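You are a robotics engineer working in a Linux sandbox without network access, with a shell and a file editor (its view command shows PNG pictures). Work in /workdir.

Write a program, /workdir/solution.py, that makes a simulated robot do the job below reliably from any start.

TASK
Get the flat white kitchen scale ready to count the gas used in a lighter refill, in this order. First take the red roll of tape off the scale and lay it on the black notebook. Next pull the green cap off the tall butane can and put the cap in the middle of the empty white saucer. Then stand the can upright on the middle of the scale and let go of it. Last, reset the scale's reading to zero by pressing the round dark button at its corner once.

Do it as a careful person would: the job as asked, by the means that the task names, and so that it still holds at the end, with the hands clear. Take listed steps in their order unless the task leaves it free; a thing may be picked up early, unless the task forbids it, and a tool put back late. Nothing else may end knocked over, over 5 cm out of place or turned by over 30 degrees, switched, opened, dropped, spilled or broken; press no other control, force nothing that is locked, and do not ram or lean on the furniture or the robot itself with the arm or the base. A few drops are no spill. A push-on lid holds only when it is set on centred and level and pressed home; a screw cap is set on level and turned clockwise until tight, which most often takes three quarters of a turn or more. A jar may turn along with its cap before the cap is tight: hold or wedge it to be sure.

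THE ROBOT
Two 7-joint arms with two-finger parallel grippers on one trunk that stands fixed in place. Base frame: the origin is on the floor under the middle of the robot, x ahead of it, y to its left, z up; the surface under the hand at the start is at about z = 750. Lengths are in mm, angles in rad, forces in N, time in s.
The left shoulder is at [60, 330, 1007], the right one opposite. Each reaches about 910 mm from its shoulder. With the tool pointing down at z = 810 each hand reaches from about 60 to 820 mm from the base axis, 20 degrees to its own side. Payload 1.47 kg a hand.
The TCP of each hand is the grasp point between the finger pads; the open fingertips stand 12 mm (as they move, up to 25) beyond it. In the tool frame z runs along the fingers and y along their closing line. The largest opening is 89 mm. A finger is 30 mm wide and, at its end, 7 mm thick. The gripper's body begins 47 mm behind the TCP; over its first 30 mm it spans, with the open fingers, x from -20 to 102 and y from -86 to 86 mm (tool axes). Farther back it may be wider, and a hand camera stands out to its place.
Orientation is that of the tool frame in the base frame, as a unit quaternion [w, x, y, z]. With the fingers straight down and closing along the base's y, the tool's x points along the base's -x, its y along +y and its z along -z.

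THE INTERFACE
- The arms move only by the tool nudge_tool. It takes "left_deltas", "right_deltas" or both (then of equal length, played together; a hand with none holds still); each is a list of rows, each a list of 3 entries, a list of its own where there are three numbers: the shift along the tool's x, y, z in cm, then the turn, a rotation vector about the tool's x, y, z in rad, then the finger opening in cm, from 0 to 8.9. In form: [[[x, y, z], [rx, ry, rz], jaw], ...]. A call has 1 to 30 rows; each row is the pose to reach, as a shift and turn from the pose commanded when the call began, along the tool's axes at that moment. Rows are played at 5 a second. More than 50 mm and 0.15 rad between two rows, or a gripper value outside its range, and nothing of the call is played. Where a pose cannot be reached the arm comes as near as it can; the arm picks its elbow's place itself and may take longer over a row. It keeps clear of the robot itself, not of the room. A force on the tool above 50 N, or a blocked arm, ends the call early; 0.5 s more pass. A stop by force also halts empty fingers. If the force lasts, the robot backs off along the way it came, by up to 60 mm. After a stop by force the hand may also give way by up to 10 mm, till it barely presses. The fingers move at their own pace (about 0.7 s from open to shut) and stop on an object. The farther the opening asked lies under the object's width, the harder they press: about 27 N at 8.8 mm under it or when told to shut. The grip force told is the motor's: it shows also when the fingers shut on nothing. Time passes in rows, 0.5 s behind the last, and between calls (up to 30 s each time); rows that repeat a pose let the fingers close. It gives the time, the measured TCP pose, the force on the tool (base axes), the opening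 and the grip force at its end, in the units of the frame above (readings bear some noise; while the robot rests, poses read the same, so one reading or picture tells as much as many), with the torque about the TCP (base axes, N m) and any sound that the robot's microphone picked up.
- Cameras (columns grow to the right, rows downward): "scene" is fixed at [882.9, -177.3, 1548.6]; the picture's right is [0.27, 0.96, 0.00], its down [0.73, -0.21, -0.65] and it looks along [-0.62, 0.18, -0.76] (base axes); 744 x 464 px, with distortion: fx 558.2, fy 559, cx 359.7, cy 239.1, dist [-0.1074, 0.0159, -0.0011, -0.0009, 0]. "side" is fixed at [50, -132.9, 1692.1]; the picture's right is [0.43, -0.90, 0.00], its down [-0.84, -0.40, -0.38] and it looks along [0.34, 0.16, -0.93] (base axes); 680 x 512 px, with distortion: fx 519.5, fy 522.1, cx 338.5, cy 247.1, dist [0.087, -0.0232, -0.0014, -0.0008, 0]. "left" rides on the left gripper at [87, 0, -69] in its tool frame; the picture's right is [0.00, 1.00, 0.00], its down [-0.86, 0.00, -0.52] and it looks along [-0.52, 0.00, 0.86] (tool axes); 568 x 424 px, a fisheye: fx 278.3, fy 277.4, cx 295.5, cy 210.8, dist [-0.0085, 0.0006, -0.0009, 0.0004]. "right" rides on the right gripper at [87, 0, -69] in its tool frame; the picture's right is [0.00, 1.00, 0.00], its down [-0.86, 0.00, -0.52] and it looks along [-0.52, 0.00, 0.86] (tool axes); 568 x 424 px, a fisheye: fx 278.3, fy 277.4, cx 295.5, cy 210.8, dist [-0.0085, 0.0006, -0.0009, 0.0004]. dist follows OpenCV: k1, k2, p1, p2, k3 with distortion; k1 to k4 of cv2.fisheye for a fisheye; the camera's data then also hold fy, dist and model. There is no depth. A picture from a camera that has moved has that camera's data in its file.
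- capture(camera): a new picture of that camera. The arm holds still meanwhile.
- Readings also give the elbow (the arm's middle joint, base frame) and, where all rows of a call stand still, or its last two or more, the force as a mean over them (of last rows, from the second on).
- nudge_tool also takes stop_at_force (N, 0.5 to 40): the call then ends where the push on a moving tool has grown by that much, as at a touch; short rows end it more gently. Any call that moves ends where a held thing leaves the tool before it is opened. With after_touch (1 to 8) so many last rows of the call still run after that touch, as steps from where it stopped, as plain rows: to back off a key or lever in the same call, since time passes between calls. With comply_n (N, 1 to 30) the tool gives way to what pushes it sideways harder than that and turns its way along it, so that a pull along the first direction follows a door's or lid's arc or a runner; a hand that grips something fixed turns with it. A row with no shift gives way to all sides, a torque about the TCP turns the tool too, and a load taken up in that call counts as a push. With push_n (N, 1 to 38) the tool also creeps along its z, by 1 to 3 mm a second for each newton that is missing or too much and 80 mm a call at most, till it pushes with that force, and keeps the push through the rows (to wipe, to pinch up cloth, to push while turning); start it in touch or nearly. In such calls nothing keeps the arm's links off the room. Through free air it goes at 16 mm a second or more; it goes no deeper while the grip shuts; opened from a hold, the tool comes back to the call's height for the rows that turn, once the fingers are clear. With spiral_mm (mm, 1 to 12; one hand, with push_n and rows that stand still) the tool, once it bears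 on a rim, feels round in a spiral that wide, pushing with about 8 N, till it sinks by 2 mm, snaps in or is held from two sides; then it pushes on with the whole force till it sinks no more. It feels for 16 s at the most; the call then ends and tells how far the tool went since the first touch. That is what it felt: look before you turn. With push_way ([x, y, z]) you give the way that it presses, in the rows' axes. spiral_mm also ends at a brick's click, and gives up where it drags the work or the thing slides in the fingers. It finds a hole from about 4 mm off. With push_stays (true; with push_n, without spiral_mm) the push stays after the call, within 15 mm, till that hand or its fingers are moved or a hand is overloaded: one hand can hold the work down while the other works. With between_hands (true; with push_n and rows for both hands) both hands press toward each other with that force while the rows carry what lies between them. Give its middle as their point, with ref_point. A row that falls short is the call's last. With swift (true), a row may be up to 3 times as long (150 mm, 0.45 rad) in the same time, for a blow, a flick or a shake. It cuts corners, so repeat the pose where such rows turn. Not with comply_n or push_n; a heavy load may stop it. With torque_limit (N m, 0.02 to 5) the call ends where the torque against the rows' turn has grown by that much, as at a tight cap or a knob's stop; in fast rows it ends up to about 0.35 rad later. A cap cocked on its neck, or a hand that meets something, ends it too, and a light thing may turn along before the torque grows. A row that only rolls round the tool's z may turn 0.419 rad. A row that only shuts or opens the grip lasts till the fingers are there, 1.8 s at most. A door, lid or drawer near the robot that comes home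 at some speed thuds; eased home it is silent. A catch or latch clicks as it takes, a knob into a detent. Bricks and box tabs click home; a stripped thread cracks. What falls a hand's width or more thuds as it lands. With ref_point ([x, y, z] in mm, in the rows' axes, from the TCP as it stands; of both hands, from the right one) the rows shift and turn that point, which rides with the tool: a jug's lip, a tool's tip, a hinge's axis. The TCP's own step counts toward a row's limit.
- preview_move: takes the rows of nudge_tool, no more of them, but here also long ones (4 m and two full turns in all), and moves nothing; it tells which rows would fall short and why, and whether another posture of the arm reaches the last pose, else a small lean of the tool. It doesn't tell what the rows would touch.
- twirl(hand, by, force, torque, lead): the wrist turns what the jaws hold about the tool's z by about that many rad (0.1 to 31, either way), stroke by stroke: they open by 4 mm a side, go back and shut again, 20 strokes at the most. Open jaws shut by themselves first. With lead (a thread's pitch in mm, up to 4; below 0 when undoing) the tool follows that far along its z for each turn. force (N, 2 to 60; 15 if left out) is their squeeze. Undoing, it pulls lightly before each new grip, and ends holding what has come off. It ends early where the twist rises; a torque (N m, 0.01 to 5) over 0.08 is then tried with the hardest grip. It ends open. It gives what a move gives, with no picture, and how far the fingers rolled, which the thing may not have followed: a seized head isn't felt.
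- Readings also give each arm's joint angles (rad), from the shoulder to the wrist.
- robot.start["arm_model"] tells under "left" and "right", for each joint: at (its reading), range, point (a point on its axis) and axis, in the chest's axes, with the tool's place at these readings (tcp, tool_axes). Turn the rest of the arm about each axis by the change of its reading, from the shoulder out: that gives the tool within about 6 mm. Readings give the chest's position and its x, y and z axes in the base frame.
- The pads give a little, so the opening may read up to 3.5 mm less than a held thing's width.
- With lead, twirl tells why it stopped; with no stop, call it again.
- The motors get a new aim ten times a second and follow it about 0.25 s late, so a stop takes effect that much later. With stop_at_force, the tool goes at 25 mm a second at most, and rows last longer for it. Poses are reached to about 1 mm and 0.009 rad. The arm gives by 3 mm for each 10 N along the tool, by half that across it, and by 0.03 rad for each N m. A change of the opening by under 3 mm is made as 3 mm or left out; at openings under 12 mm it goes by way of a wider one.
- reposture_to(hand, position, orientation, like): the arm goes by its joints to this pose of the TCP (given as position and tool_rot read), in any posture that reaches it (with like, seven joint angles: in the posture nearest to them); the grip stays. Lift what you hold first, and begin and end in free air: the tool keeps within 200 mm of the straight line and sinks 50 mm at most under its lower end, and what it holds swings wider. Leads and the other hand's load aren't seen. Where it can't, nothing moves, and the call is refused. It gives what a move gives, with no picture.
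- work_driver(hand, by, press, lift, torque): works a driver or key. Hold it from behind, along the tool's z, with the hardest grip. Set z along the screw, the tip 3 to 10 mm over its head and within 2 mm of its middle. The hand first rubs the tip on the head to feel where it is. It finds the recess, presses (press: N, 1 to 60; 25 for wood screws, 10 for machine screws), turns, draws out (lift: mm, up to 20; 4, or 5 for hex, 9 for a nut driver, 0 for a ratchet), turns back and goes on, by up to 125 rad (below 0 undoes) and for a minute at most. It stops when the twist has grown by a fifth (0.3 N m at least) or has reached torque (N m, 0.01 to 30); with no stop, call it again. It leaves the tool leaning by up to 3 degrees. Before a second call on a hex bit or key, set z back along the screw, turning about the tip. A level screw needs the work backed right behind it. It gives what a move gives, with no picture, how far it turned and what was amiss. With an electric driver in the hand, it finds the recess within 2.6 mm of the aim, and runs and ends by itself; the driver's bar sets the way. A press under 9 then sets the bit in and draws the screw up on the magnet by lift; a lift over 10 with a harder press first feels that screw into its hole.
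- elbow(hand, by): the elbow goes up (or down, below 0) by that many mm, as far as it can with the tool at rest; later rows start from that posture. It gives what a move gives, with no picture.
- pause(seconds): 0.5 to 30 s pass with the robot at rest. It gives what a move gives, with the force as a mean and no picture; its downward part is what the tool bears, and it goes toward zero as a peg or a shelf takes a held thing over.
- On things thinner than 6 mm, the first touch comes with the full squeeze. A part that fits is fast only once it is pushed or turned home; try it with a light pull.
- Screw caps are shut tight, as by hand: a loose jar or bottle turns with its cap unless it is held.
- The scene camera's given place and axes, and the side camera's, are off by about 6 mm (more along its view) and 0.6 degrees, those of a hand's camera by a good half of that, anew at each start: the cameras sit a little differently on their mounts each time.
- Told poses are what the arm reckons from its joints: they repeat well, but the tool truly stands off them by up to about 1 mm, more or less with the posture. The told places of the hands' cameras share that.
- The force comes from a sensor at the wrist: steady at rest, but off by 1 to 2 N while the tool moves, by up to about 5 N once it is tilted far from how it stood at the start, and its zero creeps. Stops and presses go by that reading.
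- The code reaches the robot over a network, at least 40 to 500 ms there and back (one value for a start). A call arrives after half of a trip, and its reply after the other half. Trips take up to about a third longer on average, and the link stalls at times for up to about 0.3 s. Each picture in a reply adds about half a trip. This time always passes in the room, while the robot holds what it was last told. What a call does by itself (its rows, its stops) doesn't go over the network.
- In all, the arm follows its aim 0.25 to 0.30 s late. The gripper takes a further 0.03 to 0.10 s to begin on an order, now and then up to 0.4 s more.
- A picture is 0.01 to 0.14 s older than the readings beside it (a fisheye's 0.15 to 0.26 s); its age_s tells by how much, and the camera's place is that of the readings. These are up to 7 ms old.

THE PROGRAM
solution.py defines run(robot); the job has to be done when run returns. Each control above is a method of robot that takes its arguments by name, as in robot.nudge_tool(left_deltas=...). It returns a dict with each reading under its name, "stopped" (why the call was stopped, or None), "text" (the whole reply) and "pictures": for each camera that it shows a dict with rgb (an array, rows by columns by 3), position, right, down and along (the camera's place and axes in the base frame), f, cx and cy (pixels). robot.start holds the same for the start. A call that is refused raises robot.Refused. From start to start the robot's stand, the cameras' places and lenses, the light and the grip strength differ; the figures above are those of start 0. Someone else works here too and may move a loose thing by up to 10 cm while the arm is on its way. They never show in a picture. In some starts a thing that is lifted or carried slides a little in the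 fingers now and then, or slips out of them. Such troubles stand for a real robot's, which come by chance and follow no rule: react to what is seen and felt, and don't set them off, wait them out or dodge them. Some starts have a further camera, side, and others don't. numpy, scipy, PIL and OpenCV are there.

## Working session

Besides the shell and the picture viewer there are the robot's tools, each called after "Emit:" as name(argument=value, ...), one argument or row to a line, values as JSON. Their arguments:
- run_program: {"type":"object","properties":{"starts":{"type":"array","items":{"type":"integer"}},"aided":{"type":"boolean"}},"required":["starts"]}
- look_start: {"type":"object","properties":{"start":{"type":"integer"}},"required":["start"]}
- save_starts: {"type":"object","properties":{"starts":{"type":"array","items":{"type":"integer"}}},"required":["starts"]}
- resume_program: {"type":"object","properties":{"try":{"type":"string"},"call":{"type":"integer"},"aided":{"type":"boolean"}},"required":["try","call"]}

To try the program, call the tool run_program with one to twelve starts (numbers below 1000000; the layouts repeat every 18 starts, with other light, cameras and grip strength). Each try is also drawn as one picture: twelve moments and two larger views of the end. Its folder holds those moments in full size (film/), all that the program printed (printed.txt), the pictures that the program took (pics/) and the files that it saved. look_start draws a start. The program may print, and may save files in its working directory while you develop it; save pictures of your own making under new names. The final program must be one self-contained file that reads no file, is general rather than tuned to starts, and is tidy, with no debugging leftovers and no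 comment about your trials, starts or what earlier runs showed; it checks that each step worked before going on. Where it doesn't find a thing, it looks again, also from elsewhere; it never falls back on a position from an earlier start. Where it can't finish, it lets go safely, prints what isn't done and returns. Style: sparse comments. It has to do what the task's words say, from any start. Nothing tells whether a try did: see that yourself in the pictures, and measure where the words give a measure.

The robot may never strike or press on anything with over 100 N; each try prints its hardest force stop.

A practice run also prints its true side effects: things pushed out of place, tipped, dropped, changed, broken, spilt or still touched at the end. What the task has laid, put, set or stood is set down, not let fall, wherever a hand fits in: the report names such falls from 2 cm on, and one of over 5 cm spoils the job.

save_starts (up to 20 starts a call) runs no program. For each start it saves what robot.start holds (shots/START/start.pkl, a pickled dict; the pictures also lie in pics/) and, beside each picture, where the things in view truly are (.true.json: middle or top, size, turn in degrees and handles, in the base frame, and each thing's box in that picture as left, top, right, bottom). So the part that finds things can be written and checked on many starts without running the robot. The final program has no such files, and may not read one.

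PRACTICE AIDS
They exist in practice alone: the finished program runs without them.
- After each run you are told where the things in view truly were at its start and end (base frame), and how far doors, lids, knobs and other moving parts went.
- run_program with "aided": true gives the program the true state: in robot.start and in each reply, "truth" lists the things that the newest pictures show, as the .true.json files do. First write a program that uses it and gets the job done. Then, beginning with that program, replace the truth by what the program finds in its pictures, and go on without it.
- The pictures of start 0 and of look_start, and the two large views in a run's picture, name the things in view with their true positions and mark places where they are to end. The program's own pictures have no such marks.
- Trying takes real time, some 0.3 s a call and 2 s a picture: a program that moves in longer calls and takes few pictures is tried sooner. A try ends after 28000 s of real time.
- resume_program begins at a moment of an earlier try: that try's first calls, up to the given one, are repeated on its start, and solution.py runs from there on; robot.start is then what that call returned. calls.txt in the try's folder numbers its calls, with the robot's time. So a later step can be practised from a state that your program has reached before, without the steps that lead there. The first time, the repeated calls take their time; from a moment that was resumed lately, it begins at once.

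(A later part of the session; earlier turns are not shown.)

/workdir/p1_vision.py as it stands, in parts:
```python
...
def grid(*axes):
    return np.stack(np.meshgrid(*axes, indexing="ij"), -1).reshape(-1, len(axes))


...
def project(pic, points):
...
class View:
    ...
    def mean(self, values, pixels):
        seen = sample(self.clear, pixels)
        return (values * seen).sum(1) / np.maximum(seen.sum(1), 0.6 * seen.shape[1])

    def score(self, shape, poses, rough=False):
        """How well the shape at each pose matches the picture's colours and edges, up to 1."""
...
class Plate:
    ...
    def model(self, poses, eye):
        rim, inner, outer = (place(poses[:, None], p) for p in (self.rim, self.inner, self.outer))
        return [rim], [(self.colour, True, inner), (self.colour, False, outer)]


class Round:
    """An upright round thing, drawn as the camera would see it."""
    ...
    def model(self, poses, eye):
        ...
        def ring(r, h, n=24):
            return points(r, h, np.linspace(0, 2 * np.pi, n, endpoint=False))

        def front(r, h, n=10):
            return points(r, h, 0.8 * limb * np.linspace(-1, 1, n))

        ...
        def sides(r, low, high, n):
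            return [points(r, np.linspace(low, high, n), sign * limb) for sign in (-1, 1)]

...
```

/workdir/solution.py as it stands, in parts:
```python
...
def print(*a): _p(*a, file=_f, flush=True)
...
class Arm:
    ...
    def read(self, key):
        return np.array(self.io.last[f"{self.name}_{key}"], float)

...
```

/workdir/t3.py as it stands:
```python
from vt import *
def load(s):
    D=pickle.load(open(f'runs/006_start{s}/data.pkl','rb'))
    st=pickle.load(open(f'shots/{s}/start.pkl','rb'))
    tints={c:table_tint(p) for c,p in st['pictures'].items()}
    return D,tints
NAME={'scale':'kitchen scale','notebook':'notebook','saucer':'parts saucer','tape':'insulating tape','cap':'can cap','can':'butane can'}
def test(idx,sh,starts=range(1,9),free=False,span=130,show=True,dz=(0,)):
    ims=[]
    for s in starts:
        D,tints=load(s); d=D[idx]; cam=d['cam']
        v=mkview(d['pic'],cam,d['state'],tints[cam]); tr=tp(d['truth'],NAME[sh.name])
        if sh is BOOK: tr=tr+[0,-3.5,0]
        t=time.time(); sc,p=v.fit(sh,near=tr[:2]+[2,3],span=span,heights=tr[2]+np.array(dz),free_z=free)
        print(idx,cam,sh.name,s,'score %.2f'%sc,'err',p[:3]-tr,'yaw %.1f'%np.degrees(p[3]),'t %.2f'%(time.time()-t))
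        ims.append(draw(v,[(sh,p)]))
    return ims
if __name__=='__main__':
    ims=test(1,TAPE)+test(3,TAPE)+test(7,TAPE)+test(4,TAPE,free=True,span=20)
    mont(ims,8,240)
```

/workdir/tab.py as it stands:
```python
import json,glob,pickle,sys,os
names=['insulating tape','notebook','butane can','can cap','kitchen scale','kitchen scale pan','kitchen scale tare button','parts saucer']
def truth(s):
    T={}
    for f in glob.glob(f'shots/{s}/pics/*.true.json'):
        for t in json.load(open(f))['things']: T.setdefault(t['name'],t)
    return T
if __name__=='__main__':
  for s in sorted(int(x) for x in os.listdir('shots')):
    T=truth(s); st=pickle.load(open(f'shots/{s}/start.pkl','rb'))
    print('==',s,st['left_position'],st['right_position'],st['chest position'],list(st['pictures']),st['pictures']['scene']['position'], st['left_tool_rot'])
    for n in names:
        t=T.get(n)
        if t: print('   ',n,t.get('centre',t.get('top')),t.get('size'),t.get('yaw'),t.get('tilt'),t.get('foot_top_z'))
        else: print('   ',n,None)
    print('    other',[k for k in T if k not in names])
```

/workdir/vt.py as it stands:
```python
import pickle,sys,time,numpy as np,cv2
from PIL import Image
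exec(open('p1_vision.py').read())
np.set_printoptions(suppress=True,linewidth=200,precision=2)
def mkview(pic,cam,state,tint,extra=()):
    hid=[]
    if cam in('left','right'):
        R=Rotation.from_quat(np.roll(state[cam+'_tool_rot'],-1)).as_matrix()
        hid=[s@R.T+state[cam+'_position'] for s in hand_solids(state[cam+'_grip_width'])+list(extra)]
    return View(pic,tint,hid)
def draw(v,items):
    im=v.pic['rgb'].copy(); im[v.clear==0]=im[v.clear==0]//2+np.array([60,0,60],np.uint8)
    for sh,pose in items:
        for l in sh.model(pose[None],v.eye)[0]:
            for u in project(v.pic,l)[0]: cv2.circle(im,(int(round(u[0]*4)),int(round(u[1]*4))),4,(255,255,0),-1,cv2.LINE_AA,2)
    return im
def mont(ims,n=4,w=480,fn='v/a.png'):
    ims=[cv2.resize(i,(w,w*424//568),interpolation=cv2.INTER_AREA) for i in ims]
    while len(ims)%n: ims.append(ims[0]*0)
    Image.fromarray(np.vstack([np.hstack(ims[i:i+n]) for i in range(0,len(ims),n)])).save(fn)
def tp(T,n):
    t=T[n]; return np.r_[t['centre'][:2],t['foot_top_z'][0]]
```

View /workdir/v/a.png

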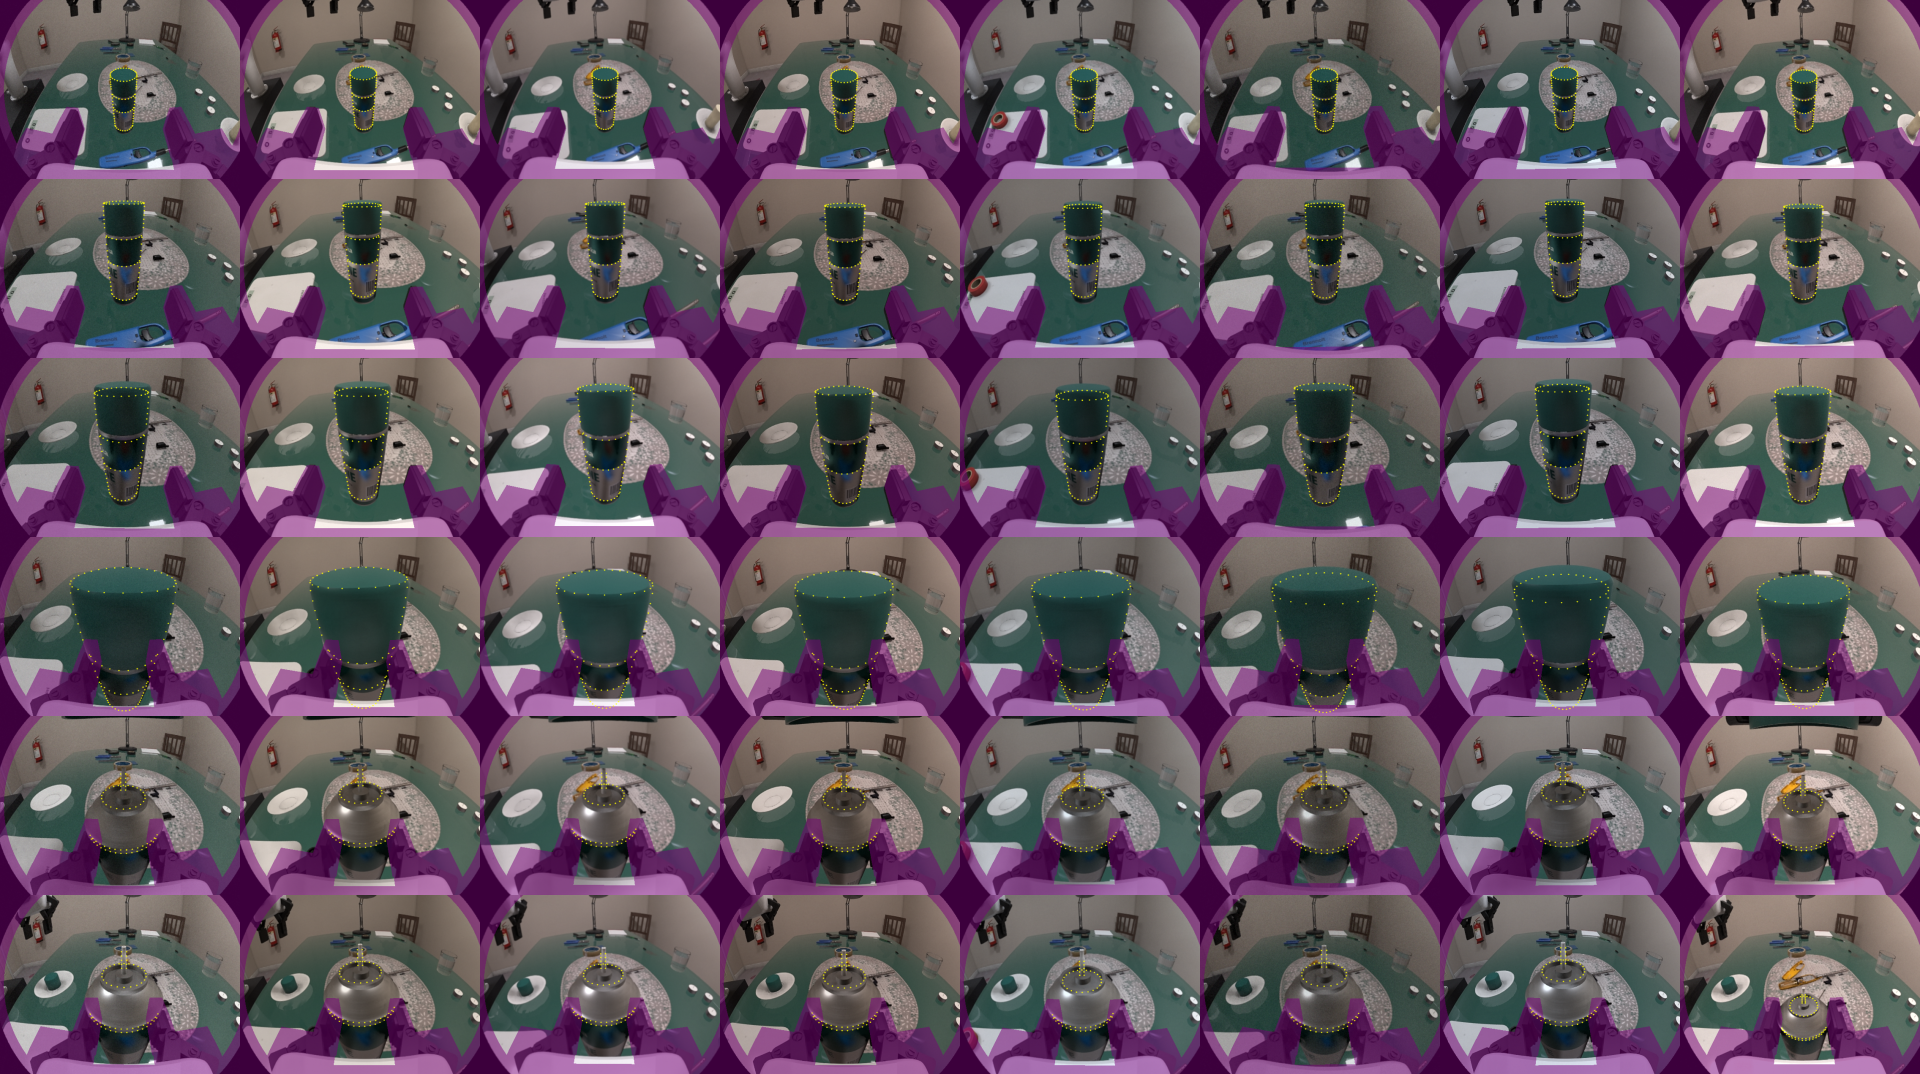

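```bash
cd /workdir && cat > t4.py <<'E'
from t3 import *
ims=[]
for s,i in ((1,12),(6,14),(4,14),(1,15),(1,32),(6,38)):
    D,tints=load(s); d=D[i]; cam=d['cam']
    v=mkview(d['pic'],cam,d['state'],tints[cam]); tr=tp(d['truth'],'butane can')
    sh=CAPPED_CAN if i<30 else OPEN_TOP
    sc,p=v.fit(sh,near=tr[:2],span=10,heights=tr[2]+np.array([-4,0,4]),free_z=True)
    k=3
    im=cv2.resize(np.clip((d['pic']['rgb']/255.)**0.6*255,0,255).astype(np.uint8),None,fx=k,fy=k,interpolation=cv2.INTER_CUBIC)
    for l in sh.model(p[None],v.eye)[0]:
        for u in project(v.pic,l)[0]: cv2.circle(im,(int(round((u[0]+.5)*k)),int(round((u[1]+.5)*k))),2,(255,255,0),-1)
    c=int(d['pic']['cx']*k)
    ims.append(im[40*k:400*k,c-(330 if i==15 else 220):c+(330 if i==15 else 220)])
Image.fromarray(np.hstack(ims[:4])).save('v/a.png')
E
python t4.py
```

```text
(no output)
```

View /workdir/v/a.png

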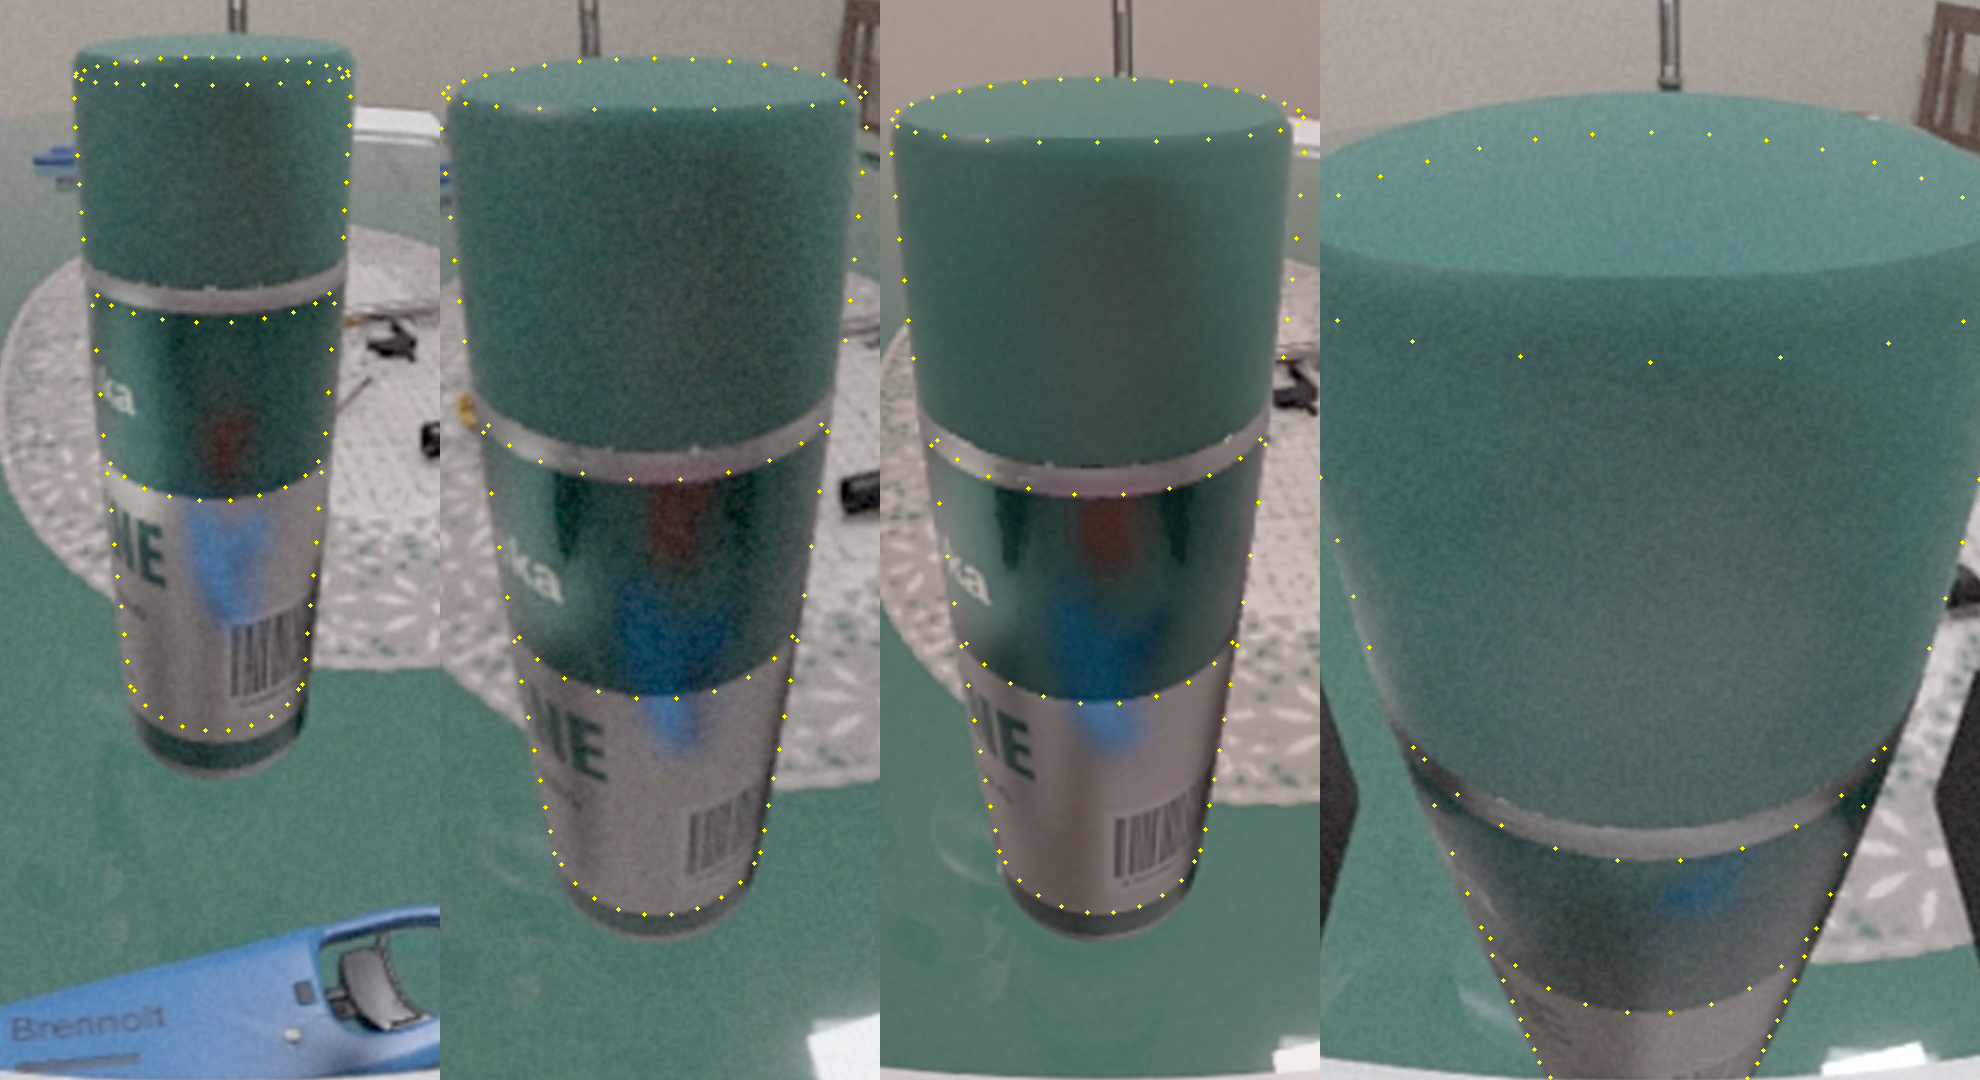

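```bash
cd /workdir && cat > cal.py <<'E'
from t3 import *
from scipy.optimize import minimize
P=dict(r=26.,h1=16.,h2=94.,h3=134.5,h4=138.,rt=25.5,ht=181.,rs1=27.,rs2=26.2,rr=26.5)
def dr(ring,front,back,sides):
    p=P
    l=[front(p['r'],p[h]) for h in ('h1','h2','h3')]+[front(p['rr'],p['h4'])]+sides(p['r'],10,130,12)+[ring(p['rt'],p['ht'],28)]+sides(p['rs1'],142,152,3)+sides(p['rs2'],165,175,3)
    return l,[("green", False, front(26,45))]
SH=Round('can',26,138,dr)
V=[]
for s in range(1,9):
    D,tints=load(s)
    for i in (9,11,12,14,15,18,19):
        d=D[i];cam=d['cam']; v=mkview(d['pic'],cam,d['state'],tints[cam]); tr=np.r_[tp(d['truth'],'butane can'),0]
        V.append([v,tr,tr.copy(),i])
G1=np.c_[grid(*[np.arange(-7,7.1,1.0)]*3),np.zeros(15**3)]
G2=np.c_[grid(*[np.arange(-1,1.1,0.25)]*3),np.zeros(9**3)]
def refit(big):
    for x in V:
        v=x[0]
        for G,c in (((G1,x[1]),) if big else ())+((G2,None),):
            ps=(x[2] if c is None else c)+G; sc=v.score(SH,ps); x[2]=ps[sc.argmax()]
def tot(): return np.mean([x[0].score(SH,x[2][None])[0] for x in V])
for it in range(6):
    refit(True); print(it,tot(),P)
    for k in P:
        best=[]
        v0=P[k]
        for dv in np.arange(-2,2.01,0.2):
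            P[k]=v0+dv; best.append((tot(),P[k]))
        P[k]=round(max(best)[1],2)
refit(True)
for i in (9,11,12,14,15,18,19):
    e=np.array([x[2]-x[1] for x in V if x[3]==i])[:,:3]; print(i,e.mean(0),e.std(0),np.mean([x[0].score(SH,x[2][None])[0] for x in V if x[3]==i]))
E
python cal.py
```

```text
0 0.6638387 {'r': 26.0, 'h1': 16.0, 'h2': 94.0, 'h3': 134.5, 'h4': 138.0, 'rt': 25.5, 'ht': 181.0, 'rs1': 27.0, 'rs2': 26.2, 'rr': 26.5}
1 0.70026046 {'r': np.float64(26.4), 'h1': np.float64(14.8), 'h2': np.float64(94.8), 'h3': np.float64(135.3), 'h4': np.float64(139.8), 'rt': np.float64(25.3), 'ht': np.float64(181.0), 'rs1': np.float64(26.6), 'rs2': np.float64(26.2), 'rr': np.float64(26.5)}
2 0.7059041 {'r': np.float64(26.6), 'h1': np.float64(15.2), 'h2': np.float64(95.2), 'h3': np.float64(135.5), 'h4': np.float64(140.0), 'rt': np.float64(25.1), 'ht': np.float64(181.0), 'rs1': np.float64(26.6), 'rs2': np.float64(26.2), 'rr': np.float64(26.5)}
3 0.7059041 {'r': np.float64(26.6), 'h1': np.float64(15.2), 'h2': np.float64(95.2), 'h3': np.float64(135.5), 'h4': np.float64(140.0), 'rt': np.float64(25.1), 'ht': np.float64(181.0), 'rs1': np.float64(26.6), 'rs2': np.float64(26.2), 'rr': np.float64(26.5)}
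4 0.7059041 {'r': np.float64(26.6), 'h1': np.float64(15.2), 'h2': np.float64(95.2), 'h3': np.float64(135.5), 'h4': np.float64(140.0), 'rt': np.float64(25.1), 'ht': np.float64(181.0), 'rs1': np.float64(26.6), 'rs2': np.float64(26.2), 'rr': np.float64(26.5)}
5 0.7059041 {'r': np.float64(26.6), 'h1': np.float64(15.2), 'h2': np.float64(95.2), 'h3': np.float64(135.5), 'h4': np.float64(140.0), 'rt': np.float64(25.1), 'ht': np.float64(181.0), 'rs1': np.float64(26.6), 'rs2': np.float64(26.2), 'rr': np.float64(26.5)}
9 [ 1.09 -2.16 -6.09] [2.38 3.51 2.97] 0.7153985
11 [-0.66  6.72 -4.59] [1.07 1.56 2.11] 0.74828017
12 [-0.91  5.84 -1.69] [1.02 1.97 2.69] 0.74946964
14 [-0.84  4.03 -1.34] [0.94 2.02 2.65] 0.7585937
15 [-0.69  2.47 -1.53] [0.96 1.4  2.61] 0.67178243
18 [-2.12 -1.22 -4.19] [3.3  3.04 3.81] 0.64661336
19 [-1.94 -0.56 -2.47] [3.19 2.38 3.48] 0.6511912
```

```bash
cd /workdir && python - <<'E'
s=open('cal.py').read()
s=s.replace("P=dict(r=26.,h1=16.,h2=94.,h3=134.5,h4=138.,rt=25.5,ht=181.,rs1=27.,rs2=26.2,rr=26.5)","""P={'r':26.6,'h1':15.2,'h2':95.2,'h3':135.5,'h4':140.0,'rt':25.1,'ht':181.0,'rs1':26.6,'rs2':26.2,'rr':26.5}
k=float(sys.argv[1]);dz=float(sys.argv[2])
P={n:round(v/k if n[0]=='r' else 181+(v-181)/k+dz,2) for n,v in P.items()}""").replace("range(6)","range(2)")
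open('cal.py','w').write(s)
E
python cal.py 1.028 0; python - <<'E'
import json
from tab import truth
T=truth(0)
for n in ('butane can','can cap'): print(T[n])
E
```

```text
0 0.6934942 {'r': 25.88, 'h1': 19.72, 'h2': 97.54, 'h3': 136.74, 'h4': 141.12, 'rt': 24.42, 'ht': 181.0, 'rs1': 25.88, 'rs2': 25.49, 'rr': 25.78}
1 0.69687766 {'r': np.float64(26.08), 'h1': np.float64(19.92), 'h2': np.float64(97.74), 'h3': np.float64(136.94), 'h4': np.float64(141.12), 'rt': np.float64(24.42), 'ht': np.float64(181.0), 'rs1': np.float64(26.08), 'rs2': np.float64(25.49), 'rr': np.float64(25.78)}
9 [-0.84 -2.06 -3.03] [2.19 3.45 3.42] 0.70916384
11 [-1.34  2.41 -2.31] [1.02 1.97 2.52] 0.75219256
12 [-1.59  1.81 -1.47] [0.98 2.06 2.66] 0.7520194
14 [-1.28  1.44 -1.12] [0.86 1.94 2.61] 0.7538785
15 [-1.28  1.88 -1.44] [1.14 1.18 2.55] 0.61919075
18 [-1.78  0.34 -1.16] [3.21 2.95 4.4 ] 0.6454835
19 [-1.56  1.12 -0.41] [3.2  2.39 3.88] 0.6494766
{'name': 'butane can', 'centre': [619.0, 8.0, 828.0], 'size': [52.0, 52.0, 156.0], 'yaw': -90.0, 'tilt': 1, 'foot_top_z': [750.0, 907.0], 'box': [379, 117, 414, 169]}
{'name': 'can cap', 'centre': [618.0, 7.0, 911.0], 'size': [54.0, 54.0, 39.0], 'yaw': -90.0, 'tilt': 1, 'foot_top_z': [891.0, 931.0], 'box': [386, 92, 417, 130]}
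```

```bash
cd /workdir && cat > cal2.py <<'E'
from t3 import *
P=dict(h3=135.7,h4=140.,rt=13.,ht=156.,rs=1.5,r2=22,h2=147)
def dr(ring,front,back,sides):
    p=P
    l=[front(26,96.5),front(26,19),front(26,p['h3'],16),front(26,p['h4'],16),ring(p['rt'],p['ht'],24)]+sides(26,100,130,6)+sides(p['rs'],160,170,5)
    return l,[("green", False, front(26,45))]
SH=Round('can',26,138,dr)
V=[]
for s in range(1,8):
    D,tints=load(s)
    for i in (32,38,39,40):
        d=D[i];cam=d['cam']; v=mkview(d['pic'],cam,d['state'],tints[cam]); tr=np.r_[tp(d['truth'],'butane can'),0]
        V.append([v,tr,tr.copy(),i])
G1=np.c_[grid(*[np.arange(-7,7.1,1.0)]*3),np.zeros(15**3)]
G2=np.c_[grid(*[np.arange(-1,1.1,0.25)]*3),np.zeros(9**3)]
def refit(big):
    for x in V:
        v=x[0]
        for G,c in (((G1,x[1]),) if big else ())+((G2,None),):
            ps=(x[2] if c is None else c)+G; sc=v.score(SH,ps); x[2]=ps[sc.argmax()]
def tot(): return np.mean([x[0].score(SH,x[2][None])[0] for x in V])
for it in range(4):
    refit(True); print(it,tot(),P)
    for k in ('h4','rt','ht','rs'):
        best=[]
        v0=P[k]
        for dv in np.arange(-2,2.01,0.2):
            P[k]=v0+dv; best.append((tot(),P[k]))
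        P[k]=float(round(max(best)[1],2))
refit(True)
for i in (32,38,39,40):
    e=np.array([x[2]-x[1] for x in V if x[3]==i])[:,:3]; print(i,e.mean(0),e.std(0),np.mean([x[0].score(SH,x[2][None])[0] for x in V if x[3]==i]))
ims=[]
for v,tr,p,i in (V[0],V[6],V[13],V[3]):
    k=3
    im=cv2.resize(np.clip((v.pic['rgb']/255.)**0.6*255,0,255).astype(np.uint8),None,fx=k,fy=k,interpolation=cv2.INTER_CUBIC)
    for l in SH.model(p[None],v.eye)[0]:
        for u in project(v.pic,l)[0]: cv2.circle(im,(int(round((u[0]+.5)*k)),int(round((u[1]+.5)*k))),2,(255,255,0),-1)
    c=int(v.pic['cx']*k)
    ims.append(im[100*k:400*k,c-240:c+240])
Image.fromarray(np.hstack(ims[:4])).save('v/a.png')
E
python cal2.py
```

```text
0 0.6265038 {'h3': 135.7, 'h4': 140.0, 'rt': 13.0, 'ht': 156.0, 'rs': 1.5, 'r2': 22, 'h2': 147}
1 0.6282568 {'h3': 135.7, 'h4': 140.2, 'rt': 13.0, 'ht': 156.0, 'rs': 1.7, 'r2': 22, 'h2': 147}
2 0.6282568 {'h3': 135.7, 'h4': 140.2, 'rt': 13.0, 'ht': 156.0, 'rs': 1.7, 'r2': 22, 'h2': 147}
3 0.6282568 {'h3': 135.7, 'h4': 140.2, 'rt': 13.0, 'ht': 156.0, 'rs': 1.7, 'r2': 22, 'h2': 147}
32 [-0.93  2.18 -1.86] [1.14 1.45 3.42] 0.58329487
38 [-1.    1.93 -0.96] [1.13 1.7  2.93] 0.61094093
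39 [-1.07  2.11 -0.96] [1.   1.46 2.67] 0.64297473
40 [-0.75  1.54  0.32] [0.98 2.23 2.29] 0.67581683
```

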